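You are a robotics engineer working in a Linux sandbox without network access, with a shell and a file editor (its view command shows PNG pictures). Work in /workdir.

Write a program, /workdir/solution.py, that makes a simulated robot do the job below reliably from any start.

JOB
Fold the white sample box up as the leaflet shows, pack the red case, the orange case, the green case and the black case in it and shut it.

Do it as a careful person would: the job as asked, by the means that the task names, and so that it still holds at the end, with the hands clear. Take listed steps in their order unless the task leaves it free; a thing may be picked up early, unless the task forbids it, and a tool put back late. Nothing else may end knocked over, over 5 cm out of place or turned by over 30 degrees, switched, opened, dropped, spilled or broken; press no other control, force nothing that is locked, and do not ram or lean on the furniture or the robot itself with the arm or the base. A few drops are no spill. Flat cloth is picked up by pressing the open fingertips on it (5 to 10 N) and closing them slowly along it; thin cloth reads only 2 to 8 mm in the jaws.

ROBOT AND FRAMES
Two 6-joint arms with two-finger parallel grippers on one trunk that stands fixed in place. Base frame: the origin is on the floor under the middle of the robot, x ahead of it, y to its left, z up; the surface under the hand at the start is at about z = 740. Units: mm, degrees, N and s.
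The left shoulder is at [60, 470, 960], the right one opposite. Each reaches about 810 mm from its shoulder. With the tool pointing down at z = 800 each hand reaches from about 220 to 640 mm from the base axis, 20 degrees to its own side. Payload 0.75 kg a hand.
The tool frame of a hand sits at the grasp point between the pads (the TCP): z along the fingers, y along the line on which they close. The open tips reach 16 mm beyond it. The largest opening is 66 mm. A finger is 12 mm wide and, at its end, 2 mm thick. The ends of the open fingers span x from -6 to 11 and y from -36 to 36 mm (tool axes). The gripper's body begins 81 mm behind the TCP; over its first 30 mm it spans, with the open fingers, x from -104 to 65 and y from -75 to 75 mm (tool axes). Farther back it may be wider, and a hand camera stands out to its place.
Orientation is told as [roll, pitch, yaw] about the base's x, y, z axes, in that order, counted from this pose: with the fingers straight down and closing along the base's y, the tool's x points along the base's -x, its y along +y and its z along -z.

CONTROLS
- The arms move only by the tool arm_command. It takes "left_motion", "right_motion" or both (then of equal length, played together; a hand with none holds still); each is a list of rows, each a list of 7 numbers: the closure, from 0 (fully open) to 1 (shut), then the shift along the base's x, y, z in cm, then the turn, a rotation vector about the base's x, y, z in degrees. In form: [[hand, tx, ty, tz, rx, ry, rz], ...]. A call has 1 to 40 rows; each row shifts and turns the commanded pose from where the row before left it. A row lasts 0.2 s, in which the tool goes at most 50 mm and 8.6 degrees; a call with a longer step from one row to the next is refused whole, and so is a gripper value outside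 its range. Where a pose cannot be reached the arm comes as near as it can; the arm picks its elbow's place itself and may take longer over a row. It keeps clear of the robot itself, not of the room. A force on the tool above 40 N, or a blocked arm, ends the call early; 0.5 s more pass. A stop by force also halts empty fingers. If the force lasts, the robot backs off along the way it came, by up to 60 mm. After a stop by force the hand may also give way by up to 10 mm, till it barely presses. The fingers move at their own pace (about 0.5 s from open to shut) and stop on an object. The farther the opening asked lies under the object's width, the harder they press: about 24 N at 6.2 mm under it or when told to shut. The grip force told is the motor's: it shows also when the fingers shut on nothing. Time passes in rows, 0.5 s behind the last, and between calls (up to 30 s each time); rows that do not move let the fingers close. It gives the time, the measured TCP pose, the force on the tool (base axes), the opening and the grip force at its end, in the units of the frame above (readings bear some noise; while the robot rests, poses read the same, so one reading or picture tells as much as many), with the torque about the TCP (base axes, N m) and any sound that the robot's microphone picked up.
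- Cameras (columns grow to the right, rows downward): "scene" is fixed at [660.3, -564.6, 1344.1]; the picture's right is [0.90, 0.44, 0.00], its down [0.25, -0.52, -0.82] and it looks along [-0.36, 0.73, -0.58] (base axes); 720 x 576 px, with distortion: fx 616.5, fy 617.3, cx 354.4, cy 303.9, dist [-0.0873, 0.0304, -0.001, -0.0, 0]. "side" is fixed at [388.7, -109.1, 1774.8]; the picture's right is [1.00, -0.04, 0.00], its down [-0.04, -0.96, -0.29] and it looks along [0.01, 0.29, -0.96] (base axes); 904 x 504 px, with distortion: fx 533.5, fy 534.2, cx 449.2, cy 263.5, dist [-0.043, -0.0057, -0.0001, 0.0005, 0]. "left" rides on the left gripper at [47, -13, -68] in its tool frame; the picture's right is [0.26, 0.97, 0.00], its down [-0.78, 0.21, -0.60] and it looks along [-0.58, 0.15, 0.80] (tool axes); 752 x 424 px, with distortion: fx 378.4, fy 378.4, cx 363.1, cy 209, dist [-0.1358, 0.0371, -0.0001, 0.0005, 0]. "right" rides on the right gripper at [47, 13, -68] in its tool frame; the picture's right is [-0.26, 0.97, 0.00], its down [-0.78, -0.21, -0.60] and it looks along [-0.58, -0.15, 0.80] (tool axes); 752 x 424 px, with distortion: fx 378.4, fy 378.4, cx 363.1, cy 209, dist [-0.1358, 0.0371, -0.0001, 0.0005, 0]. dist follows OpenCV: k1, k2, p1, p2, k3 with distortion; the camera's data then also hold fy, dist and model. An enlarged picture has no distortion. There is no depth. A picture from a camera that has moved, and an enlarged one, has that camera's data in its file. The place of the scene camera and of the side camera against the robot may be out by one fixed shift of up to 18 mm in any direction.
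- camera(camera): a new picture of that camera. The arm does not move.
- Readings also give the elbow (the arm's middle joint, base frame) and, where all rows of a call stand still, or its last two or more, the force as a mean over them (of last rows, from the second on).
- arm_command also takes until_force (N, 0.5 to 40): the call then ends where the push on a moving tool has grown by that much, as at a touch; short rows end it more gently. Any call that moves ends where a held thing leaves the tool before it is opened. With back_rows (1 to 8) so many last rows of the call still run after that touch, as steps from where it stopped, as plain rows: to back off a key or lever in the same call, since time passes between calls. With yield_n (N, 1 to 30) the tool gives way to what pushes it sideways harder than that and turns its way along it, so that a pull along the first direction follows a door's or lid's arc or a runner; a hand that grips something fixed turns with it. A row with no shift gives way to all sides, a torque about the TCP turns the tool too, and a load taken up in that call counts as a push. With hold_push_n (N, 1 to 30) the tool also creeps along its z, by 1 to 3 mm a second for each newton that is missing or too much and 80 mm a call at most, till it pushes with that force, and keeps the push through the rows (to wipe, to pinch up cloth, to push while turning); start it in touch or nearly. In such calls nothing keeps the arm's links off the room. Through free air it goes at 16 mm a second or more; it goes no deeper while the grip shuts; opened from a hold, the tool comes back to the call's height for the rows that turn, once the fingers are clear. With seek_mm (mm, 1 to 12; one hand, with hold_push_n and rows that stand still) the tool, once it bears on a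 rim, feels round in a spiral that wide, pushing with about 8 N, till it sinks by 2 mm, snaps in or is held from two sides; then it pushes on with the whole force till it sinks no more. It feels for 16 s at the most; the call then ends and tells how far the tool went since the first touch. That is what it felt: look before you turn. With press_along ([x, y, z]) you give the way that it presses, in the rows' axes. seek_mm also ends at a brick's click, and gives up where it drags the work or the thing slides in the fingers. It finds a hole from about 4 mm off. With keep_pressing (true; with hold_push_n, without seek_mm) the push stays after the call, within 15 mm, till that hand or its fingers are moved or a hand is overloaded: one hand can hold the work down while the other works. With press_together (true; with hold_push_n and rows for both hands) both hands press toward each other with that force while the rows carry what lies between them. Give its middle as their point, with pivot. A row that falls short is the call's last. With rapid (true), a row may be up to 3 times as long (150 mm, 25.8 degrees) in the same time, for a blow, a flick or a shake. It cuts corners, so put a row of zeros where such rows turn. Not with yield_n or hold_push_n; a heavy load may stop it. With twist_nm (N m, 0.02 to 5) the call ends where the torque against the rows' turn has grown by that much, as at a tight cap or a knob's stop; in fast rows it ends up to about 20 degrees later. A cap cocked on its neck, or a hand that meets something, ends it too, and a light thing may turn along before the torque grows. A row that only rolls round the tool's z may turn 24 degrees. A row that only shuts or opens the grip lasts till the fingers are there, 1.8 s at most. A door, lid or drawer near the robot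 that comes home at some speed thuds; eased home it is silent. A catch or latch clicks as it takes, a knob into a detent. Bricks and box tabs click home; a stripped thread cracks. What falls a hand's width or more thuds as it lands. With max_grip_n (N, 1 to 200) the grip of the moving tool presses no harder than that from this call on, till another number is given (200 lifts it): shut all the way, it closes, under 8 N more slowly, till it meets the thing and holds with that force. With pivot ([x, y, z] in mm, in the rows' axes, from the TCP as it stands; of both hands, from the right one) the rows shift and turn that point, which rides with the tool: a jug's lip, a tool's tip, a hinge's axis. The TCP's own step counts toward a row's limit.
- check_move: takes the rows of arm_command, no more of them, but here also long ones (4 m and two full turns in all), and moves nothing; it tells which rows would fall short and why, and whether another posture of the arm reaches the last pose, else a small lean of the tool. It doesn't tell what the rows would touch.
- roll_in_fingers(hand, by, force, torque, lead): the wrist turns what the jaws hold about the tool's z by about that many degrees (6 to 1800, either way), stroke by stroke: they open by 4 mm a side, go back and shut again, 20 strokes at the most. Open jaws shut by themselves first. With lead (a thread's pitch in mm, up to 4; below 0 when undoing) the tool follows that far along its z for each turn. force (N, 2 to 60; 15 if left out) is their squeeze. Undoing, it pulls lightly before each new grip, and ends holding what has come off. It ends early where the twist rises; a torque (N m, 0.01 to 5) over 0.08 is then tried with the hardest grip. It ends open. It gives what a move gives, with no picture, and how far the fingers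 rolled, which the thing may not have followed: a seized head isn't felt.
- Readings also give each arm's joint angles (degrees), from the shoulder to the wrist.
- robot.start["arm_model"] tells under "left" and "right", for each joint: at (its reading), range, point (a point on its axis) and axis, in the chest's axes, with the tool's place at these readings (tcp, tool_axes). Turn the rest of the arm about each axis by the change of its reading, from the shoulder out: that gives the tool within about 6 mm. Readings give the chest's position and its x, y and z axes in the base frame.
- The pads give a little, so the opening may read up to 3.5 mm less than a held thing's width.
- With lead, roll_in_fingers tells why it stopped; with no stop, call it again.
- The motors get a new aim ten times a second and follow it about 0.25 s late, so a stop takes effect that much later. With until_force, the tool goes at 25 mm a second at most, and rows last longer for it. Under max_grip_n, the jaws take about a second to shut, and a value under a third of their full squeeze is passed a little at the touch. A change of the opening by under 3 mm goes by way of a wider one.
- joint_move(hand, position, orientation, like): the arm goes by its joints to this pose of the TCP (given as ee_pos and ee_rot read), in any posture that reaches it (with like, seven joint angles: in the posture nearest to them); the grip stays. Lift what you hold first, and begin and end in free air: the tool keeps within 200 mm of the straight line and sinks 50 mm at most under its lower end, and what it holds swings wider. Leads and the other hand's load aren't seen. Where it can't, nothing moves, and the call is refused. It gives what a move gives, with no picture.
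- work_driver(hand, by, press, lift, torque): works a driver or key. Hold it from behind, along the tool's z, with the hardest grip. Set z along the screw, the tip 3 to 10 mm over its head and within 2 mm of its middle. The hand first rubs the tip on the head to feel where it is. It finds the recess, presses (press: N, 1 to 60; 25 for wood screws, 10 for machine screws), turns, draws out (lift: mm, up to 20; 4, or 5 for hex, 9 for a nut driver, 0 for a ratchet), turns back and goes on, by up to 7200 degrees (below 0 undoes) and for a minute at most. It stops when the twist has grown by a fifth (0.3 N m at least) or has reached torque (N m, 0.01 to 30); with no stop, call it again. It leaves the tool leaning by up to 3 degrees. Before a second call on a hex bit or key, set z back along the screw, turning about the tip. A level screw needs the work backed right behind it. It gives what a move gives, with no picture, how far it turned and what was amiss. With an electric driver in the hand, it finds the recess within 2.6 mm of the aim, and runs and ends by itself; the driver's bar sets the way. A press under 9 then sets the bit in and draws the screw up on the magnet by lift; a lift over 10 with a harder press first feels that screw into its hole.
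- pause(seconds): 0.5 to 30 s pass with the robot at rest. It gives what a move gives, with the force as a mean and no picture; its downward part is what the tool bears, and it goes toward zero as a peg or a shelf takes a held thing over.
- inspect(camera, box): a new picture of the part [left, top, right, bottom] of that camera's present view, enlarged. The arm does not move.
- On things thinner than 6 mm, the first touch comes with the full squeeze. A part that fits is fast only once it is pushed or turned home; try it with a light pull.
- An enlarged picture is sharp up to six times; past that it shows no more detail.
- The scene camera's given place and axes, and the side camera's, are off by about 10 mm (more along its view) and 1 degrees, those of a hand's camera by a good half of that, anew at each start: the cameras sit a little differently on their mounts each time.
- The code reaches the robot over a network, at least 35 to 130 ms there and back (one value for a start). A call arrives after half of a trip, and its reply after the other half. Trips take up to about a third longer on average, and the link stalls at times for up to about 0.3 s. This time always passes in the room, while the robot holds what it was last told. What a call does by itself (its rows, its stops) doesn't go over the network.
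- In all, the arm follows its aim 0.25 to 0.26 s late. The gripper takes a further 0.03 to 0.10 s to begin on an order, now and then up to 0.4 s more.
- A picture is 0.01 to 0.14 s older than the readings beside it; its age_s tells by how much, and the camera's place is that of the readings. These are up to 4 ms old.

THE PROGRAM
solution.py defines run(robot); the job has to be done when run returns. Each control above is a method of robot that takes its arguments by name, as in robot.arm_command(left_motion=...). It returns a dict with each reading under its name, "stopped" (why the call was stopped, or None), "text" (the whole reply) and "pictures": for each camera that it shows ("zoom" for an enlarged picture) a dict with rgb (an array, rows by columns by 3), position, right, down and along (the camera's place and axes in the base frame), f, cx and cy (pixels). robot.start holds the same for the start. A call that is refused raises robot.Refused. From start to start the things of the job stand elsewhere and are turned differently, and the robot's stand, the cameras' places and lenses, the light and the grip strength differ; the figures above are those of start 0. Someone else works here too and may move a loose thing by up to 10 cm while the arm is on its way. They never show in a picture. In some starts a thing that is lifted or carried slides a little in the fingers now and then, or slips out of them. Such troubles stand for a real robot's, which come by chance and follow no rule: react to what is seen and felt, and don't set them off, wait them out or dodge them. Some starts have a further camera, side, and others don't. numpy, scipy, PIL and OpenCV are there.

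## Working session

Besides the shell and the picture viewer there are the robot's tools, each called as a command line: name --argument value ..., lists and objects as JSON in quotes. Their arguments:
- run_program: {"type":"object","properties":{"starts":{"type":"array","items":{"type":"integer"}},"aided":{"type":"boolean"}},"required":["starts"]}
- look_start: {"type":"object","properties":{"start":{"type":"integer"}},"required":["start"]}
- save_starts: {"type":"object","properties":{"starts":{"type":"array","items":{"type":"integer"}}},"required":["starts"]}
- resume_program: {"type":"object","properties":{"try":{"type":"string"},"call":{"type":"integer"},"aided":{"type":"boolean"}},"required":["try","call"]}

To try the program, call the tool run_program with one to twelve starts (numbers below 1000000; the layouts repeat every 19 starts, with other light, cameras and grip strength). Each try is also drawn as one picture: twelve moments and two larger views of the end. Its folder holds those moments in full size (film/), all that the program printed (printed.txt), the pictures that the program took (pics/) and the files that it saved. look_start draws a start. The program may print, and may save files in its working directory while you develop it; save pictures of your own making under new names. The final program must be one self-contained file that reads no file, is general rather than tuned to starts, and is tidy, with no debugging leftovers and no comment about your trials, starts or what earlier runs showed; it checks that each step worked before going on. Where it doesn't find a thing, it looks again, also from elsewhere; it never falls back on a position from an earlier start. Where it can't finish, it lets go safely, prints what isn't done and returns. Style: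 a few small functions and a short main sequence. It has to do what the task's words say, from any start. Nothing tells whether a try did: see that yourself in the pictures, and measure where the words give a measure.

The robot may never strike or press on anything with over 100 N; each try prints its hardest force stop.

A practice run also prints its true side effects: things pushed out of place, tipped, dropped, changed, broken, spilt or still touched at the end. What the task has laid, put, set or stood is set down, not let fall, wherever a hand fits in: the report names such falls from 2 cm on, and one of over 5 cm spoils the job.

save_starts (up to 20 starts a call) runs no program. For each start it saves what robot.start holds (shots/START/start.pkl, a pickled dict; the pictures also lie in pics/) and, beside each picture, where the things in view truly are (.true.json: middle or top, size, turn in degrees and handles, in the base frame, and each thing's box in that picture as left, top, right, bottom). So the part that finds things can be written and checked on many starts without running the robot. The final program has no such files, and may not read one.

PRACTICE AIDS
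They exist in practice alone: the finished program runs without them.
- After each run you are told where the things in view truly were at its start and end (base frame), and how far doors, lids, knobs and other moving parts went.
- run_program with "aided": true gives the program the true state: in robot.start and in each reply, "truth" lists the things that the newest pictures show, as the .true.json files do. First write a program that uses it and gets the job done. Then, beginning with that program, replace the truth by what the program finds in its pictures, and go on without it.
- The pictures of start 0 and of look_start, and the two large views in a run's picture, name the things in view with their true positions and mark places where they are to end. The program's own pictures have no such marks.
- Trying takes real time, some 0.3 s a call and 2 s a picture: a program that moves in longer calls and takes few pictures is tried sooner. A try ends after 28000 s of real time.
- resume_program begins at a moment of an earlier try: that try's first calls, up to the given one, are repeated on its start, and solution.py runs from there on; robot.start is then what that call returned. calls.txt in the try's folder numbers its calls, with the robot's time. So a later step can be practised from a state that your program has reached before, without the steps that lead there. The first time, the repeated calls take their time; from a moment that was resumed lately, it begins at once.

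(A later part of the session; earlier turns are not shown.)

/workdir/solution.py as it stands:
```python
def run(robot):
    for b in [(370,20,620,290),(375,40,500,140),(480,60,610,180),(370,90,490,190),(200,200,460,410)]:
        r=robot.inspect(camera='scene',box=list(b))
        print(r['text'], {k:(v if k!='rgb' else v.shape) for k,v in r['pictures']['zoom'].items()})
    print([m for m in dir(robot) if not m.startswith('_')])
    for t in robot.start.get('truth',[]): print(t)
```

run_program --starts '[14]' --aided true

```text
start 14: the program ran to its end; ended at 1 s after 5 calls; force stops 0; side effects: none; picture: runs/002_start14/film.png
truly, at the start (base frame, mm): white sample box middle [424.0, 57.0, 741.0], turned -22.0 degrees; case middle [312.0, -294.0, 748.0], turned 151.0 degrees; white sample box inside top [425.0, 59.0, 743.0], turned -22.0 degrees; case middle [517.0, -259.0, 748.0], turned -178.0 degrees; case middle [389.0, -299.0, 748.0], turned -1.0 degrees; case middle [302.0, -213.0, 748.0], turned 146.0 degrees; white sample box left front ear middle [289.0, 12.0, 741.0], turned to -0.0 degrees (shut 90.0, open 0.0); white sample box left side middle [324.0, 98.0, 741.0], turned to 0.0 degrees (shut 90.0, open 0.0); white sample box front wall middle [390.0, -27.0, 741.0], turned to -0.0 degrees (shut 90.0, open 0.0); white sample box wall top middle [380.0, -50.0, 741.0], turned to -0.0 degrees (shut 90.0, open 0.0); white sample box inner wall middle [371.0, -73.0, 741.0], turned to 0.0 degrees (shut 90.0, open 0.0); white sample box left back ear middle [359.0, 181.0, 741.0], turned to 0.0 degrees (shut 90.0, open 0.0); white sample box back wall middle [459.0, 141.0, 741.0], turned to -0.0 degrees (shut 90.0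, open 0.0); white sample box right front ear middle [489.0, -70.0, 741.0], turned to -0.0 degrees (shut 90.0, open 0.0); white sample box right side middle [524.0, 16.0, 741.0], turned to 0.0 degrees (shut 90.0, open 0.0); white sample box left lid wing middle [401.0, 260.0, 741.0], turned to 0.0 degrees (shut 90.0, open 0.0)
truly, at the end (base frame, mm): white sample box middle [424.0, 57.0, 741.0], turned -22.0 degrees; case middle [312.0, -294.0, 748.0], turned 151.0 degrees; white sample box inside top [425.0, 59.0, 743.0], turned -22.0 degrees; case middle [517.0, -259.0, 748.0], turned -178.0 degrees; case middle [389.0, -299.0, 748.0], turned -1.0 degrees; case middle [302.0, -213.0, 748.0], turned 146.0 degrees; white sample box left front ear middle [289.0, 12.0, 741.0], turned to -0.0 degrees (shut 90.0, open 0.0); white sample box left side middle [324.0, 98.0, 741.0], turned to 0.0 degrees (shut 90.0, open 0.0); white sample box front wall middle [390.0, -27.0, 741.0], turned to -0.0 degrees (shut 90.0, open 0.0); white sample box wall top middle [380.0, -50.0, 741.0], turned to -0.0 degrees (shut 90.0, open 0.0); white sample box inner wall middle [371.0, -73.0, 741.0], turned to 0.0 degrees (shut 90.0, open 0.0); white sample box left back ear middle [359.0, 181.0, 741.0], turned to 0.0 degrees (shut 90.0, open 0.0); white sample box back wall middle [459.0, 141.0, 741.0], turned to -0.0 degrees (shut 90.0, open 0.0); white sample box right front ear middle [489.0, -70.0, 741.0], turned to -0.0 degrees (shut 90.0, open 0.0); white sample box right side middle [524.0, 16.0, 741.0], turned to 0.0 degrees (shut 90.0, open 0.0); white sample box left lid wing middle [401.0, 260.0, 741.0], turned to 0.0 degrees (shut 90.0, open 0.0)
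truly, parts that move: white sample box left front ear turns from 90 (shut) to 0 (open) degrees: -0 at the start, -0 to -0 on the way, -0 at the end; white sample box left side turns from 90 (shut) to 0 (open) degrees: 0 at the start, 0 to 0 on the way, 0 at the end; white sample box front wall turns from 90 (shut) to 0 (open) degrees: -0 at the start, -0 to -0 on the way, -0 at the end; white sample box wall top turns from 90 (shut) to 0 (open) degrees: -0 at the start, -0 to -0 on the way, -0 at the end; white sample box inner wall turns from 90 (shut) to 0 (open) degrees: 0 at the start, 0 to 0 on the way, 0 at the end; white sample box left back ear turns from 90 (shut) to 0 (open) degrees: 0 at the start, 0 to 0 on the way, 0 at the end; white sample box back wall turns from 90 (shut) to 0 (open) degrees: -0 at the start, -0 to -0 on the way, -0 at the end; white sample box right front ear turns from 90 (shut) to 0 (open) degrees: -0 at the start, -0 to -0 on the way, -0 at the end
1.0], 'yaw': -22.0}
{'name': 'case', 'centre': [517.0, -259.0, 748.0], 'size': [46.0, 46.0, 17.0], 'yaw': -178.0, 'tilt': 0, 'foot_top_z': [740.0, 757.0]}
{'name': 'case', 'centre': [389.0, -299.0, 748.0], 'size': [46.0, 46.0, 17.0], 'yaw': -1.0, 'tilt': 0, 'foot_top_z': [740.0, 757.0]}
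{'name': 'case', 'centre': [302.0, -213.0, 748.0], 'size': [46.0, 46.0, 17.0], 'yaw': 146.0, 'tilt': 0, 'foot_top_z': [740.0, 757.0]}
{'name': 'white sample box left front ear', 'centre': [289.0, 12.0, 741.0], 'handles': [[289.0, -11.0, 741.0]], 'moves': 'turns', 'axis': [-0.92, 0.38, 0.0], 'pivot': [299.0, 38.0, 741.0], 'now': -0.0, 'shut_open': [90.0, 0.0]}
{'name': 'white sample box left side', 'centre': [324.0, 98.0, 741.0], 'moves': 'turns', 'axis': [0.38, 0.92, 0.0], 'pivot': [344.0, 90.0, 741.0], 'now': 0.0, 'shut_open': [90.0, 0.0]}
{'name': 'white sample box front wall', 'centre': [390.0, -27.0, 741.0], 'moves': 'turns', 'axis': [-0.92, 0.38, 0.0], 'pivot': [398.0, -7.0, 741.0], 'now': -0.0, 'shut_open': [90.0, 0.0]}
{'name': 'white sample box wall top', 'centre': [380.0, -50.0, 741.0], 'moves': 'turns', 'axis': [-0.92, 0.38, 0.0], 'pivot': [382.0, -47.0, 741.0], 'now': -0.0, 'shut_open': [90.0, 0.0]}
{'name': 'white sample box inner wall', 'centre': [371.0, -73.0, 741.0], 'handles': [[366.0, -85.0, 741.0]], 'moves': 'turns', 'axis': [-0.92, 0.38, 0.0], 'pivot': [379.0, -53.0, 741.0], 'now': 0.0, 'shut_open': [90.0, 0.0]}
{'name': 'white sample box left back ear', 'centre': [359.0, 181.0, 741.0], 'handles': [[374.0, 195.0, 741.0]], 'moves': 'turns', 'axis': [0.92, -0.38, 0.0], 'pivot': [349.0, 159.0, 741.0], 'now': 0.0, 'shut_open': [90.0, 0.0]}
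{'name': 'white sample box back wall', 'centre': [459.0, 141.0, 741.0], 'moves': 'turns', 'axis': [0.92, -0.38, 0.0], 'pivot': [450.0, 121.0, 741.0], 'now': -0.0, 'shut_open': [90.0, 0.0]}
{'name': 'white sample box right front ear', 'centre': [489.0, -70.0, 741.0], 'handles': [[477.0, -88.0, 741.0]], 'moves': 'turns', 'axis': [-0.92, 0.38, 0.0], 'pivot': [500.0, -45.0, 741.0], 'now': -0.0, 'shut_open': [90.0, 0.0]}
{'name': 'white sample box right side', 'centre': [524.0, 16.0, 741.0], 'moves': 'turns', 'axis': [-0.38, -0.92, 0.0], 'pivot': [504.0, 24.0, 741.0], 'now': 0.0, 'shut_open': [90.0, 0.0]}
{'name': 'white sample box left lid wing', 'centre': [401.0, 260.0, 741.0], 'handles': [[395.0, 273.0, 741.0]], 'moves': 'turns', 'axis': [0.38, 0.92, 0.0], 'pivot': [415.0, 251.0, 741.0], 'now': 0.0, 'shut_open': [90.0, 0.0]}
```

```bash
cd /workdir; ls -R runs/002_start14; cat runs/002_start14/calls.txt; head -c 3000 runs/002_start14/printed.txt
```

```text
runs/002_start14:
calls.txt
film
film.png
pics
printed.txt
solution.py

runs/002_start14/film:
00_0s.png
01_0s.png
02_0s.png
03_0s.png
04_0s.png
05_0s.png
06_1s.png
07_1s.png
08_1s.png
09_1s.png
10_1s.png
11_1s.png

runs/002_start14/pics:
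000_left.json
000_left.png
000_right.json
000_right.png
000_scene.json
000_scene.png
000_side.json
000_side.png
001_zoom.json
001_zoom.png
002_zoom.json
002_zoom.png
003_zoom.json
003_zoom.png
004_zoom.json
004_zoom.png
005_zoom.json
005_zoom.png
1 0.1 s inspect
2 0.3 s inspect
3 0.4 s inspect
4 0.5 s inspect
5 0.6 s inspect
2.10 times; it has an f, cx and cy of its own {'position': array([-177.6, -460.6, 1402. ]), 'right': array([ 0.6126, -0.7904,  0.    ]), 'down': array([-0.4904, -0.3801, -0.7842]), 'along': array([ 0.6198,  0.4805, -0.6204]), 'f': 1513.3, 'cx': 58.7, 'cy': 607.5, 'age_s': 0.109, 'rgb': (579, 720, 3)}
5.63 times; it has an f, cx and cy of its own {'position': array([-177.6, -460.6, 1402. ]), 'right': array([ 0.6126, -0.7904,  0.    ]), 'down': array([-0.4904, -0.3801, -0.7842]), 'along': array([ 0.6198,  0.4805, -0.6204]), 'f': 4062.9, 'cx': -113.5, 'cy': 1503.2, 'age_s': 0.106, 'rgb': (579, 720, 3)}
4.67 times; it has an f, cx and cy of its own {'position': array([-177.6, -460.6, 1402. ]), 'right': array([ 0.6126, -0.7904,  0.    ]), 'down': array([-0.4904, -0.3801, -0.7842]), 'along': array([ 0.6198,  0.4805, -0.6204]), 'f': 3371.4, 'cx': -542.9, 'cy': 1158.7, 'age_s': 0.073, 'rgb': (579, 720, 3)}
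5.69 times; it has an f, cx and cy of its own {'position': array([-177.6, -460.6, 1402. ]), 'right': array([ 0.6126, -0.7904,  0.    ]), 'down': array([-0.4904, -0.3801, -0.7842]), 'along': array([ 0.6198,  0.4805, -0.6204]), 'f': 4108.1, 'cx': -73.9, 'cy': 1227.0, 'age_s': 0.097, 'rgb': (579, 720, 3)}
2.74 times; it has an f, cx and cy of its own {'position': array([-177.6, -460.6, 1402. ]), 'right': array([ 0.6126, -0.7904,  0.    ]), 'down': array([-0.4904, -0.3801, -0.7842]), 'along': array([ 0.6198,  0.4805, -0.6204]), 'f': 1980.2, 'cx': 427.6, 'cy': 286.0, 'age_s': 0.054, 'rgb': (579, 720, 3)}
['Refused', 'start']
{'name': 'white sample box', 'centre': [424.0, 57.0, 741.0], 'size': [173.0, 138.0, 3.0], 'yaw': -22.0, 'tilt': 0, 'foot_top_z': [740.0, 743.0]}
{'name': 'case', 'centre': [312.0, -294.0, 748.0], 'size': [46.0, 46.0, 17.0], 'yaw': 151.0, 'tilt': 0, 'foot_top_z': [740.0, 757.0]}
{'name': 'white sample box inside', 'top': [425.0, 59.0, 743.0], 'size': [146.0, 101.0], 'yaw': -22.0}
{'name': 'case', 'centre': [517.0, -259.0, 748.0], 'size': [46.0, 46.0, 17.0], 'yaw': -178.0, 'tilt': 0, 'foot_top_z': [740.0, 757.0]}
{'name': 'case', 'centre': [389.0, -299.0, 748.0], 'size': [46.0, 46.0, 17.0], 'yaw': -1.0, 'tilt': 0, 'foot_top_z': [740.0, 757.0]}
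{'name': 'case', 'centre': [302.0, -213.0, 748.0], 'size': [46.0, 46.0, 17.0], 'yaw': 146.0, 'tilt': 0, 'foot_top_z': [740.0, 757.0]}
{'name': 'white sample box left front ear', 'centre': [289.0, 12.0, 741.0], 'handles': [[289.0, -11.0, 741.0]], 'moves': 'turns', 'axis': [-0.92, 0.38, 0.0], 'pivot': [299.0, 38.0, 741.0], 'now': -0.0, 'shut_open': [90.0, 0.0]}
{'name': 'white sample box left side', 'centre': [324.0, 98.0, 741.0], 'moves': 'turns', 'axis': [0.38, 0.92, 0.0], 'pivot': [344.0, 90.0, 741.0], 'now': 0.0, 'shut_open': [90.0, 0.0]}
{'name': 'white sample box front wall', 'centre': [390.0, -27.0, 741.0], 'moves': 'turns', 'axis': [-0.92, 0.38, 0.0], 'pivot': [398.0, -7.0, 741.0], 'now': -0.0, 'shut_open': [90.0, 0.0]}
{'name': 'white sample box wall top', 'centre': [380.0, -50.0, 741.0], 'mo
```

View /workdir/runs/002_start14/pics/001_zoom.png

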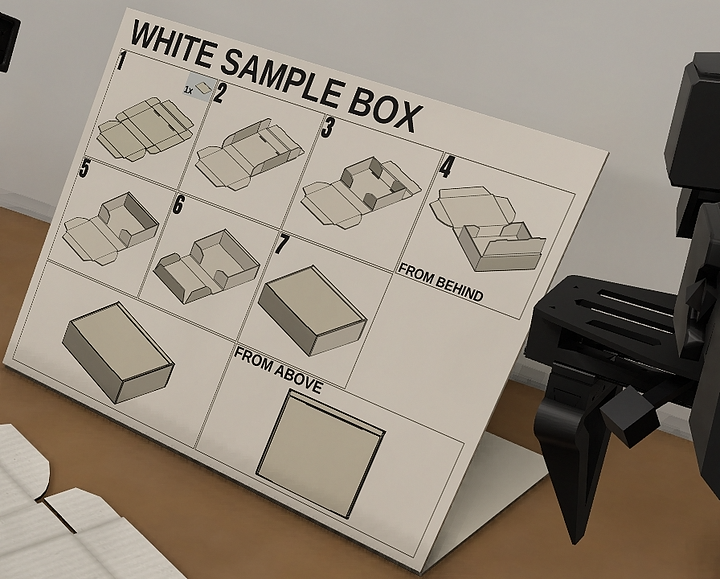

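View /workdir/runs/002_start14/pics/002_zoom.png

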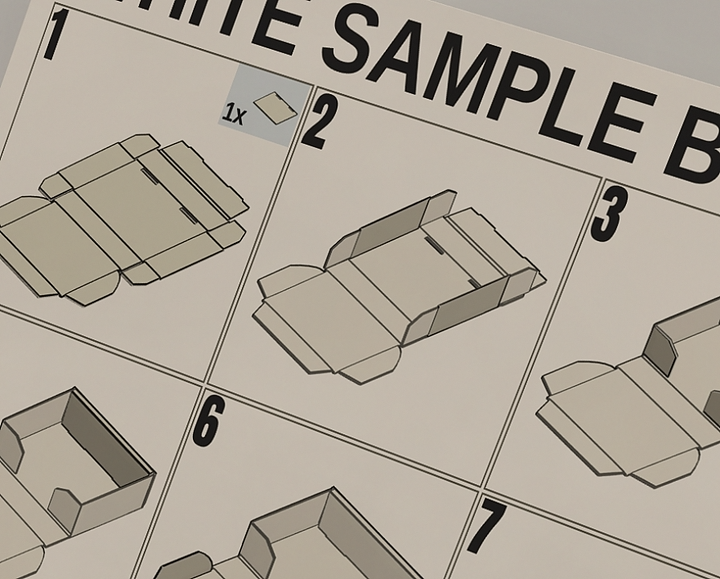

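View /workdir/runs/002_start14/pics/003_zoom.png

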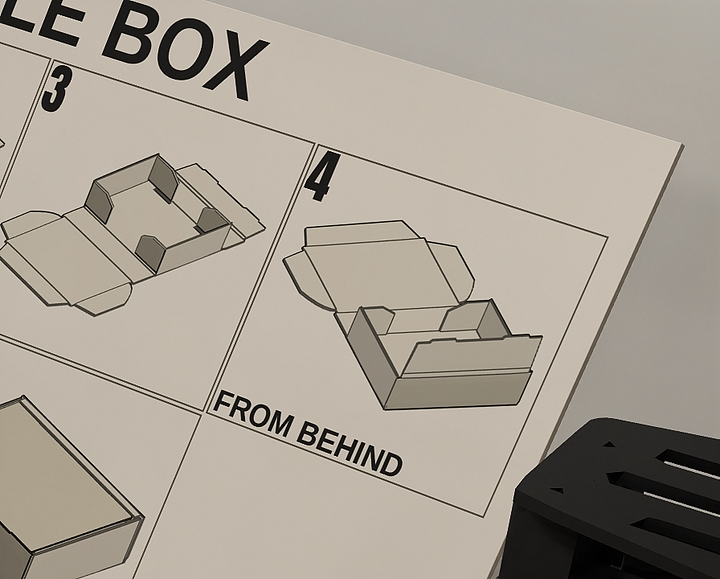

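View /workdir/runs/002_start14/pics/004_zoom.png

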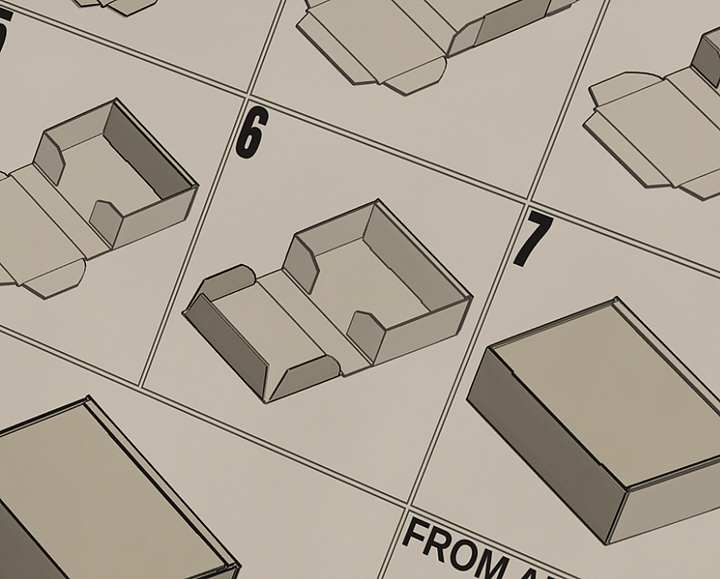

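View /workdir/runs/002_start14/pics/005_zoom.png

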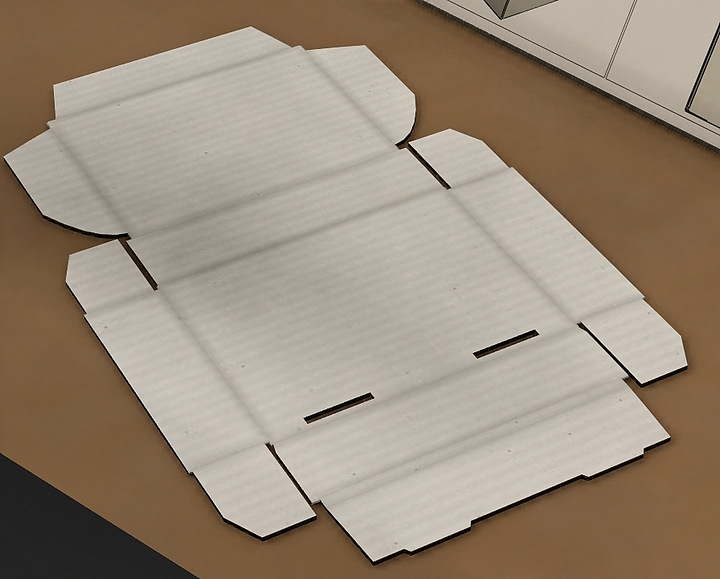

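```bash
cd /workdir; cat > geo.py <<'E'
import json,glob,pickle,numpy as np,collections
D=collections.defaultdict(list)
for i in range(19):
    T={}
    for f in glob.glob(f'shots/{i}/pics/*.true.json'):
        for t in json.load(open(f))['things']: T[t['name']]=t
    b=T['white sample box']; a=np.radians(b['yaw']); c=np.array(b['centre'])
    R=np.array([[np.cos(a),-np.sin(a),0],[np.sin(a),np.cos(a),0],[0,0,1]])
    for n,t in T.items():
        if n.startswith('white sample box ') :
            for k in ('centre','pivot','top'):
                if k in t: D[n[17:],k].append(R.T@(np.array(t[k])-c))
            if 'handles' in t: D[n[17:],'h'].append(R.T@(np.array(t['handles'][0])-c))
            if 'axis' in t: D[n[17:],'ax'].append(R.T@(np.array(t['axis'])))
for k in sorted(D): print(k,len(D[k]),np.round(np.mean(D[k],0),1))
E
python3 geo.py
```

```text
('back wall', 'ax') 19 [ 1. -0.  0.]
('back wall', 'centre') 19 [ 0.3 90.8  0. ]
('back wall', 'pivot') 19 [ 0.2 69.1  0. ]
('front wall', 'ax') 17 [-1.  0.  0.]
('front wall', 'centre') 17 [ -0.  -90.7   0. ]
('front wall', 'pivot') 17 [  0. -69.   0.]
('inner wall', 'ax') 13 [-1.  0.  0.]
('inner wall', 'centre') 13 [  -0.2 -140.1    0. ]
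('inner wall', 'h') 13 [  -0.2 -153.2    0. ]
('inner wall', 'pivot') 13 [   0.  -118.8    0. ]
('inside', 'top') 19 [0.  1.7 2. ]
('left back ear', 'ax') 13 [ 1. -0.  0.]
('left back ear', 'centre') 13 [-107.6   90.4    0. ]
('left back ear', 'h') 13 [-98.8 108.6   0. ]
('left back ear', 'pivot') 13 [-108.5   66.     0. ]
('left front ear', 'ax') 15 [-1.  0.  0.]
('left front ear', 'centre') 15 [-108.1  -92.4    0. ]
('left front ear', 'h') 15 [ -99.5 -113.4    0. ]
('left front ear', 'pivot') 15 [-108.9  -65.5    0. ]
('left lid wing', 'ax') 6 [0. 1. 0.]
('left lid wing', 'centre') 6 [-97.4 179.2   0. ]
('left lid wing', 'h') 6 [-107.8  189.     0. ]
('left lid wing', 'pivot') 6 [-81.  176.6   0. ]
('left side', 'ax') 16 [0. 1. 0.]
('left side', 'centre') 16 [-1.082e+02  1.000e-01  0.000e+00]
('left side', 'pivot') 16 [-86.4   0.1   0. ]
('lid', 'ax') 10 [ 1. -0.  0.]
('lid', 'centre') 10 [  0.9 176.1   0. ]
('lid', 'pivot') 10 [  0.5 112.1   0. ]
('lid flap', 'ax') 3 [ 1. -0.  0.]
('lid flap', 'centre') 3 [  1.1 257.1   0. ]
('lid flap', 'h') 3 [  1.5 267.1   0. ]
('lid flap', 'pivot') 3 [  1.3 239.8   0. ]
('right back ear', 'ax') 16 [ 1. -0.  0.]
('right back ear', 'centre') 16 [108.   89.9   0. ]
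('right back ear', 'h') 16 [103.9 108.    0. ]
('right back ear', 'pivot') 16 [108.7  65.6   0. ]
('right front ear', 'ax') 14 [-1.  0.  0.]
('right front ear', 'centre') 14 [108.  -92.8   0. ]
('right front ear', 'h') 14 [ 103.6 -113.8    0. ]
('right front ear', 'pivot') 14 [108.7 -65.8   0. ]
('right lid wing', 'ax') 8 [-0. -1.  0.]
('right lid wing', 'centre') 8 [ 98.8 178.4   0. ]
('right lid wing', 'h') 8 [109.7 188.2   0. ]
('right lid wing', 'pivot') 8 [ 82.6 175.9   0. ]
('right side', 'ax') 19 [-0. -1.  0.]
('right side', 'centre') 19 [108.1  -0.2   0. ]
('right side', 'pivot') 19 [86.6 -0.   0. ]
('wall top', 'ax') 16 [-1.  0.  0.]
('wall top', 'centre') 16 [-1.000e-01 -1.156e+02  0.000e+00]
('wall top', 'pivot') 16 [-1.000e-01 -1.121e+02  0.000e+00]
```

```bash
cd /workdir; pip list 2>/dev/null | head -30; cat > rect.py <<'E'
import json,numpy as np,cv2
im=cv2.imread('runs/002_start14/pics/005_zoom.png'); c=json.load(open('runs/002_start14/pics/005_zoom.json'))
a=np.radians(-22.3); C=np.array([424,57,743.])
R=np.array([[np.cos(a),-np.sin(a),0],[np.sin(a),np.cos(a),0],[0,0,1]])
s=3
xs=np.arange(-160,160,1/s); ys=np.arange(300,-190,-1/s)
X,Y=np.meshgrid(xs,ys); P=np.stack([X,Y,0*X],-1)@R.T+C-np.array(c['position'])
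z=P@c['along']; u=c['f']*(P@c['right'])/z+c['cx']; v=c['f']*(P@c['down'])/z+c['cy']
o=cv2.remap(im,u.astype('f4'),v.astype('f4'),cv2.INTER_CUBIC)
cv2.imwrite('v/rect.png',o)
E
python3 rect.py
```

```text
(no output)
```

View /workdir/v/rect.png

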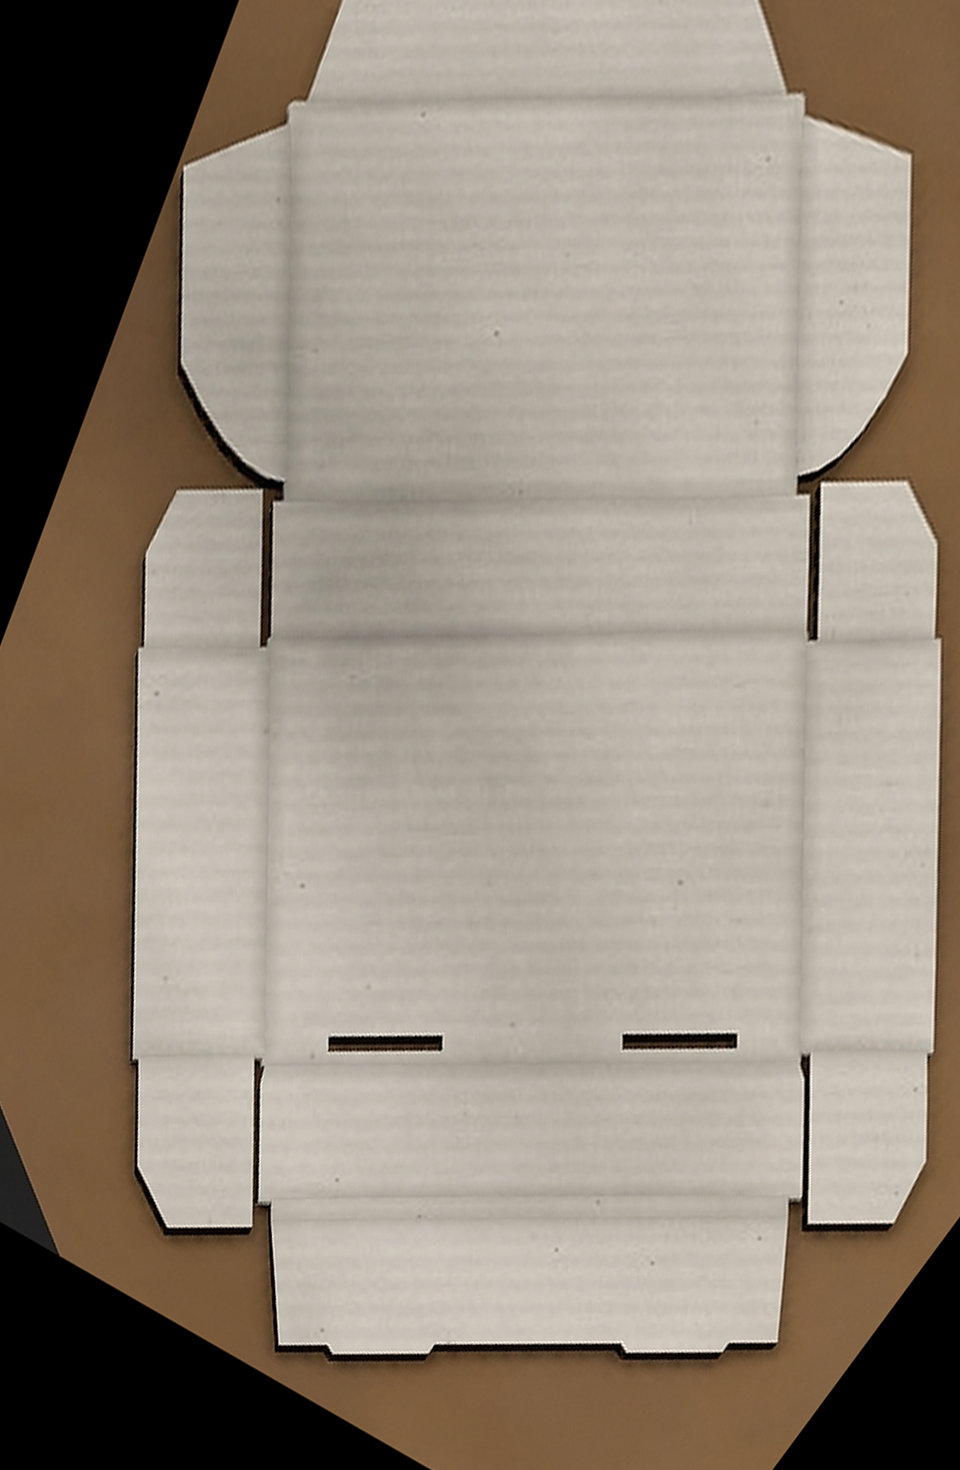

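```bash
cd /workdir; mkdir -p src; cat > src/dev0.py <<'E'
import numpy as np, cv2, time, pickle, os
from scipy.spatial.transform import Rotation as Rot
np.set_printoptions(precision=1, suppress=True, linewidth=200)
DOWN=np.diag([-1.,1,-1])
def rv(v): return Rot.from_rotvec(np.radians(v)).as_matrix()
def vr(R): return np.degrees(Rot.from_matrix(R).as_rotvec())
def rpy(a): return Rot.from_euler('xyz',a,degrees=True).as_matrix()@DOWN
def ypr(R): return Rot.from_matrix(R@DOWN).as_euler('xyz',degrees=True)
class Arm:
    def __init__(s,robot,side):
        s.robot,s.side=robot,side; s.take(robot.start); s.cp,s.cR=s.p.copy(),s.R.copy(); s.g=1-s.w/66.
        s.g=float(np.clip(s.g,0,1))
    def take(s,r):
        s.r=r; k=s.side
        s.p=np.array(r[k+'_ee_pos']); s.R=rpy(r[k+'_ee_rot']); s.f=np.array(r[k+'_contact_force']); s.w=r[k+'_gripper_width']; s.q=np.array(r[k+'_joint angles'])
    def go(s,p=None,R=None,g=None,step=30,turn=6,n=1,tag='',**kw):
        p=s.cp if p is None else np.array(p,float); R=s.cR if R is None else R; g=s.g if g is None else g
        d=p-s.cp; w=vr(R@s.cR.T)
        n=int(max(n,np.ceil(np.linalg.norm(d)/step),np.ceil(np.linalg.norm(w)/turn)))
        rows=[[g,*(d/n/10),*(w/n)]]*n
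        t=time.time()
        for i in range(0,n,40):
            r=s.robot.arm_command(**{s.side+'_motion':[[float(x) for x in row] for row in rows[i:i+40]]},**kw)
        s.take(r); s.g=g; s.cp,s.cR=p.copy(),R.copy()
        print(tag,s.side,'cmd',p,'err',s.p-p,'rerr',vr(s.R@R.T),'f',s.f,'w',s.w,'stop',r['stopped'],'t %.1f'%r['clock'],list(r.get('pictures',{})))
        return r
E
cat > exp.py <<'E'
def run(robot):
    print(os.getcwd(), os.listdir('.'), os.path.exists('/workdir/src/dev0.py'))
    L,R=Arm(robot,'left'),Arm(robot,'right')
    r=L.go([380,68,900],rpy([0,0,0])); print(r['text']); print(r.keys())
    L.go([380,68,900],rpy([0,20,0]))
    robot.camera(camera='left')
    L.go([433,68,820],rpy([0,0,0]),g=1)
    robot.camera(camera='left')
    for z in (790,780,775,770,765,760,755,750,745,740,735):
        L.go([433,68,z])
    robot.camera(camera='left')
    L.go([433,68,800])
    r=L.go([433,68,730],until_force=4); print(r['text'])
    L.cp,L.cR=L.p.copy(),L.R.copy()
    L.go()
    L.go(L.cp+[0,0,20])
    robot.inspect(camera='scene',box=[150,200,550,520])
E
cat src/dev0.py exp.py > solution.py
```

```text
(no output)
```

run_program --starts '[13]' --aided true

```text
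start 13: the program ran to its end; ended at 19 s after 22 calls; force stops 0; side effects: none; picture: runs/003_start13/film.png
truly, at the start (base frame, mm): white sample box middle [433.0, 68.0, 741.0], turned -3.0 degrees; case middle [297.0, -229.0, 748.0], turned 19.0 degrees; white sample box inside top [433.0, 69.0, 743.0], turned -3.0 degrees; case middle [434.0, -370.0, 748.0], turned 130.0 degrees; case middle [514.0, -237.0, 748.0], turned 159.0 degrees; case middle [422.0, -259.0, 748.0], turned -27.0 degrees; white sample box left side middle [325.0, 73.0, 741.0], turned to 0.0 degrees (shut 90.0, open 0.0); white sample box left front ear middle [321.0, -20.0, 741.0], turned to -0.0 degrees (shut 90.0, open 0.0); white sample box left back ear middle [330.0, 163.0, 741.0], turned to 0.0 degrees (shut 90.0, open 0.0); white sample box front wall middle [429.0, -23.0, 741.0], turned to -0.0 degrees (shut 90.0, open 0.0); white sample box wall top middle [428.0, -48.0, 741.0], turned to -0.0 degrees (shut 90.0, open 0.0); white sample box inner wall middle [426.0, -72.0, 741.0], turned to 0.0 degrees (shut 90.0, open 0.0); white sample box back wall middle [438.0, 158.0, 741.0], turned to -0.0 degrees (shut 90.0, open 0.0); white sample box left lid wing middle [344.0, 251.0, 741.0], turned to 0.0 degrees (shut 90.0, open 0.0); white sample box lid middle [442.0, 244.0, 741.0], turned to -0.0 degrees (shut 90.0, open 0.0); white sample box right side middle [541.0, 63.0, 741.0], turned to 0.0 degrees (shut 90.0, open 0.0)
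truly, at the end (base frame, mm): white sample box middle [432.0, 68.0, 741.0], turned -3.0 degrees; case middle [297.0, -229.0, 748.0], turned 19.0 degrees; white sample box inside top [432.0, 70.0, 743.0], turned -3.0 degrees; case middle [434.0, -370.0, 748.0], turned 130.0 degrees; case middle [514.0, -237.0, 748.0], turned 159.0 degrees; case middle [422.0, -259.0, 748.0], turned -27.0 degrees; white sample box back wall middle [437.0, 159.0, 741.0], turned to 0.0 degrees (shut 90.0, open 0.0); white sample box front wall middle [427.0, -22.0, 742.0], turned to 0.0 degrees (shut 90.0, open 0.0); white sample box left side middle [324.0, 75.0, 742.0], turned to 0.0 degrees (shut 90.0, open 0.0); white sample box right side middle [540.0, 62.0, 742.0], turned to 0.0 degrees (shut 90.0, open 0.0); white sample box wall top middle [426.0, -47.0, 742.0], turned to -0.0 degrees (shut 90.0, open 0.0); white sample box left back ear middle [330.0, 164.0, 742.0], turned to 0.0 degrees (shut 90.0, open 0.0); white sample box left front ear middle [319.0, -18.0, 742.0], turned to 0.0 degrees (shut 90.0, open 0.0); white sample box inner wall middle [425.0, -71.0, 742.0], turned to -0.0 degrees (shut 90.0, open 0.0); white sample box right back ear middle [545.0, 152.0, 742.0], turned to 0.1 degrees (shut 90.0, open 0.0); white sample box right front ear middle [535.0, -30.0, 742.0], turned to 0.0 degrees (shut 90.0, open 0.0)
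truly, parts that move: white sample box left side turns from 90 (shut) to 0 (open) degrees: 0 at the start, 0 to 0 on the way, 0 at the end; white sample box left front ear turns from 90 (shut) to 0 (open) degrees: -0 at the start, -0 to -0 on the way, 0 at the end; white sample box left back ear turns from 90 (shut) to 0 (open) degrees: 0 at the start, 0 to 0 on the way, 0 at the end; white sample box front wall turns from 90 (shut) to 0 (open) degrees: -0 at the start, -0 to -0 on the way, 0 at the end; white sample box wall top turns from 90 (shut) to 0 (open) degrees: -0 at the start, -0 to -0 on the way, -0 at the end; white sample box inner wall turns from 90 (shut) to 0 (open) degrees: 0 at the start, 0 to 0 on the way, -0 at the end; white sample box back wall turns from 90 (shut) to 0 (open) degrees: -0 at the start, -0 to 0.1 on the way, 0 at the end; white sample box left lid wing turns from 90 (shut) to 0 (open) degrees: 0 at the start, 0 to 0 on the way, 0 at the end
1 -0.2] f [ 3.8 -2.4  4.2] w 0.0 stop None t 7.7 []
 left cmd [433.  68. 770.] err [-2.1  1.4  8.1] rerr [-1.1 -0.2 -0.2] f [ 3.3 -3.1  4.7] w 0.0 stop None t 8.5 []
 left cmd [433.  68. 765.] err [-2.   1.5  8.3] rerr [-1.  -0.2 -0.2] f [ 3.6 -1.7  4.9] w 0.0 stop None t 9.3 []
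 left cmd [433.  68. 760.] err [-2.5  1.8  7. ] rerr [-0.9 -0.1 -0.2] f [ 0.9 -2.2  4.3] w 0.0 stop None t 10.1 []
 left cmd [433.  68. 755.] err [-1.9  1.7  7.1] rerr [-1.  -0.2 -0.2] f [ 2.9 -2.2  4.6] w 0.0 stop None t 10.9 []
 left cmd [433.  68. 750.] err [-2.   1.6  7.4] rerr [-1.  -0.2 -0.2] f [ 2.3 -1.   5.1] w 0.0 stop None t 11.8 []
 left cmd [433.  68. 745.] err [-1.6  1.3 12.2] rerr [-1.1 -0.3 -0.2] f [ 7.  -7.9 12.8] w 0.0 stop None t 12.6 []
 left cmd [433.  68. 740.] err [-0.3  0.4 17.2] rerr [-1.5 -0.7 -0.2] f [ 5.6 -6.3 17.3] w 0.0 stop None t 13.4 []
 left cmd [433.  68. 735.] err [ 0.6 -0.9 22.3] rerr [-1.8 -1.  -0.2] f [-6.9  6.  19.9] w 0.0 stop None t 14.2 []
 left cmd [433.  68. 800.] err [ -8.2   7.9 -20.6] rerr [ 1.   1.7 -0.3] f [-1.3  0.  -6.2] w 0.0 stop None t 15.6 []
 left cmd [433.  68. 730.] err [-4.4  3.9 50. ] rerr [-0.1  0.7 -0.3] f [ 7.1 -8.2 -0.1] w 0.0 stop stopped in row 1 (left hand): the force on the tool changed by as much as was asked; the commanded pose now lies on the row's line, as far along as the tool got t 17.0 []
clock: 17.0
left_ee_pos: [428.6, 71.9, 780.0]
left_ee_rot: [-0.1, 0.7, -0.3]
left_contact_force: [7.1, -8.2, -0.1]
left_torque: [-0.27, -0.15, -0.02]
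left_gripper_width: 0.0
left_gripper_force: 23.9
left_joint angles: [47.0, 50.9, 0.0, 63.4, 0.7, 66.2, 46.4]
left_elbow: [242.9, 273.7, 1104.3]
right_ee_pos: [403.6, -377.3, 1070.4]
right_ee_rot: [0.0, 0.6, 0.0]
right_contact_force: [0.3, -0.4, -0.8]
right_torque: [-0.04, -0.1, -0.01]
right_gripper_width: 65.9
right_gripper_force: 0.0
right_joint angles: [15.0, -0.3, 0.0, 88.4, 0.2, 92.5, 15.0]
right_elbow: [115.9, -454.2, 1259.9]
left joints allow a turn about the tool's z of: [220.0, -120.0]
chest position: [0.1, 0.0, 960.0]
chest axes: [[1.0, 0.0, 0.0], [0.0, 1.0, 0.0], [0.0, 0.0, 1.0]]
stopped in row 1 (left hand): the force on the tool changed by as much as was asked; the commanded pose now lies on the row's line, as far along as the tool got
 left cmd [428.6  71.9 780. ] err [-0.1  0.1 -0.1] rerr [0. 0. 0.] f [ 7.1 -6.5 -0.3] w 0.0 stop None t 17.9 []
 left cmd [428.6  71.9 800. ] err [ -5.2   5.4 -15.8] rerr [ 1.7  1.7 -0. ] f [-1.3  0.2 -7.4] w 0.0 stop None t 18.7 []
```

```bash
cd /workdir; d=$(ls -d runs/* | tail -1); echo $d; cat $d/printed.txt; ls $d/pics | tr '\n' ' '
```

```text
runs/003_start13
/workdir/runs/003_start13 ['.link', 'solution.py', 'printed.txt', 'pics'] True
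 left cmd [380.  68. 900.] err [-2.   1.   6.8] rerr [-0.5 -0.5 -0.2] f [ 1.4 -2.3  5.7] w 66.0 stop None t 2.1 []
clock: 2.1
left_ee_pos: [378.0, 69.0, 906.8]
left_ee_rot: [-0.5, -0.5, -0.2]
left_contact_force: [1.4, -2.3, 5.7]
left_torque: [0.24, 0.07, -0.01]
left_gripper_width: 66.0
left_gripper_force: 0.1
left_joint angles: [51.6, 34.1, 0.0, 69.2, 0.0, 76.1, 51.3]
left_elbow: [194.3, 302.2, 1174.9]
right_ee_pos: [403.5, -376.9, 1070.4]
right_ee_rot: [0.0, 0.6, 0.1]
right_contact_force: [-1.0, 1.3, -0.3]
right_torque: [-0.04, -0.09, -0.02]
right_gripper_width: 65.9
right_gripper_force: 0.0
right_joint angles: [15.1, -0.3, 0.0, 88.4, 0.2, 92.5, 15.0]
right_elbow: [115.9, -454.2, 1259.9]
left joints allow a turn about the tool's z of: [220.0, -120.0]
chest position: [0.1, 0.0, 960.0]
chest axes: [[1.0, 0.0, 0.0], [0.0, 1.0, 0.0], [0.0, 0.0, 1.0]]
dict_keys(['stopped', 'text', 'clock', 'left_ee_pos', 'left_ee_rot', 'left_contact_force', 'left_torque', 'left_gripper_width', 'left_gripper_force', 'left_joint angles', 'left_elbow', 'right_ee_pos', 'right_ee_rot', 'right_contact_force', 'right_torque', 'right_gripper_width', 'right_gripper_force', 'right_joint angles', 'right_elbow', "left joints allow a turn about the tool's z of", 'chest position', 'chest axes', 'truth', 'pictures'])
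 left cmd [380.  68. 900.] err [-3.2  1.8  3.3] rerr [ 0.  -0.6  0.3] f [-17.9  17.3  -2.2] w 66.0 stop None t 3.5 []
 left cmd [433.  68. 820.] err [-2.3  1.9  7.7] rerr [-1.   0.1 -0.2] f [ 3.5 -2.5  4.2] w 0.0 stop None t 5.1 []
 left cmd [433.  68. 790.] err [-0.8  1.   7.5] rerr [-1.  -0.2 -0.2] f [ 3.5 -3.1  4.6] w 0.0 stop None t 6.0 []
 left cmd [433.  68. 780.] err [-1.4  1.2  6.8] rerr [-0.9  0.  -0.2] f [-2.3  2.9  4.6] w 0.0 stop None t 6.8 []
 left cmd [433.  68. 775.] err [-1.7  1.3  7.3] rerr [-1.  -0.1 -0.2] f [ 3.8 -2.4  4.2] w 0.0 stop None t 7.7 []
 left cmd [433.  68. 770.] err [-2.1  1.4  8.1] rerr [-1.1 -0.2 -0.2] f [ 3.3 -3.1  4.7] w 0.0 stop None t 8.5 []
 left cmd [433.  68. 765.] err [-2.   1.5  8.3] rerr [-1.  -0.2 -0.2] f [ 3.6 -1.7  4.9] w 0.0 stop None t 9.3 []
 left cmd [433.  68. 760.] err [-2.5  1.8  7. ] rerr [-0.9 -0.1 -0.2] f [ 0.9 -2.2  4.3] w 0.0 stop None t 10.1 []
 left cmd [433.  68. 755.] err [-1.9  1.7  7.1] rerr [-1.  -0.2 -0.2] f [ 2.9 -2.2  4.6] w 0.0 stop None t 10.9 []
 left cmd [433.  68. 750.] err [-2.   1.6  7.4] rerr [-1.  -0.2 -0.2] f [ 2.3 -1.   5.1] w 0.0 stop None t 11.8 []
 left cmd [433.  68. 745.] err [-1.6  1.3 12.2] rerr [-1.1 -0.3 -0.2] f [ 7.  -7.9 12.8] w 0.0 stop None t 12.6 []
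 left cmd [433.  68. 740.] err [-0.3  0.4 17.2] rerr [-1.5 -0.7 -0.2] f [ 5.6 -6.3 17.3] w 0.0 stop None t 13.4 []
 left cmd [433.  68. 735.] err [ 0.6 -0.9 22.3] rerr [-1.8 -1.  -0.2] f [-6.9  6.  19.9] w 0.0 stop None t 14.2 []
 left cmd [433.  68. 800.] err [ -8.2   7.9 -20.6] rerr [ 1.   1.7 -0.3] f [-1.3  0.  -6.2] w 0.0 stop None t 15.6 []
 left cmd [433.  68. 730.] err [-4.4  3.9 50. ] rerr [-0.1  0.7 -0.3] f [ 7.1 -8.2 -0.1] w 0.0 stop stopped in row 1 (left hand): the force on the tool changed by as much as was asked; the commanded pose now lies on the row's line, as far along as the tool got t 17.0 []
clock: 17.0
left_ee_pos: [428.6, 71.9, 780.0]
left_ee_rot: [-0.1, 0.7, -0.3]
left_contact_force: [7.1, -8.2, -0.1]
left_torque: [-0.27, -0.15, -0.02]
left_gripper_width: 0.0
left_gripper_force: 23.9
left_joint angles: [47.0, 50.9, 0.0, 63.4, 0.7, 66.2, 46.4]
left_elbow: [242.9, 273.7, 1104.3]
right_ee_pos: [403.6, -377.3, 1070.4]
right_ee_rot: [0.0, 0.6, 0.0]
right_contact_force: [0.3, -0.4, -0.8]
right_torque: [-0.04, -0.1, -0.01]
right_gripper_width: 65.9
right_gripper_force: 0.0
right_joint angles: [15.0, -0.3, 0.0, 88.4, 0.2, 92.5, 15.0]
right_elbow: [115.9, -454.2, 1259.9]
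left joints allow a turn about the tool's z of: [220.0, -120.0]
chest position: [0.1, 0.0, 960.0]
chest axes: [[1.0, 0.0, 0.0], [0.0, 1.0, 0.0], [0.0, 0.0, 1.0]]
stopped in row 1 (left hand): the force on the tool changed by as much as was asked; the commanded pose now lies on the row's line, as far along as the tool got
 left cmd [428.6  71.9 780. ] err [-0.1  0.1 -0.1] rerr [0. 0. 0.] f [ 7.1 -6.5 -0.3] w 0.0 stop None t 17.9 []
 left cmd [428.6  71.9 800. ] err [ -5.2   5.4 -15.8] rerr [ 1.7  1.7 -0. ] f [-1.3  0.2 -7.4] w 0.0 stop None t 18.7 []
000_left.json 000_left.png 000_right.json 000_right.png 000_scene.json 000_scene.png 000_side.json 000_side.png 003_left.json 003_left.png 006_left.json 006_left.png 019_left.json 019_left.png 025_zoom.json 025_zoom.png 
```

```bash
cd /workdir; cat > mont.py <<'E'
import sys,cv2,numpy as np,os
# mont.py out cols scale files...
out,cols,sc=sys.argv[1],int(sys.argv[2]),float(sys.argv[3]); fs=sys.argv[4:]
ims=[cv2.imread(f) for f in fs]
ims=[cv2.resize(i,None,fx=sc,fy=sc,interpolation=cv2.INTER_AREA) for i in ims]
h=max(i.shape[0] for i in ims); w=max(i.shape[1] for i in ims)
W=np.zeros((h*((len(ims)+cols-1)//cols),w*cols,3),np.uint8)
for k,(i,f) in enumerate(zip(ims,fs)):
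    cv2.putText(i,os.path.basename(f)[:-4],(4,14),0,0.5,(0,0,255),1)
    W[k//cols*h:k//cols*h+i.shape[0],k%cols*w:k%cols*w+i.shape[1]]=i
cv2.imwrite(out,W)
E
d=runs/003_start13/pics; python3 mont.py v/m.png 2 1 $d/003_left.png $d/006_left.png $d/019_left.png $d/025_zoom.png
```

```text
(no output)
```

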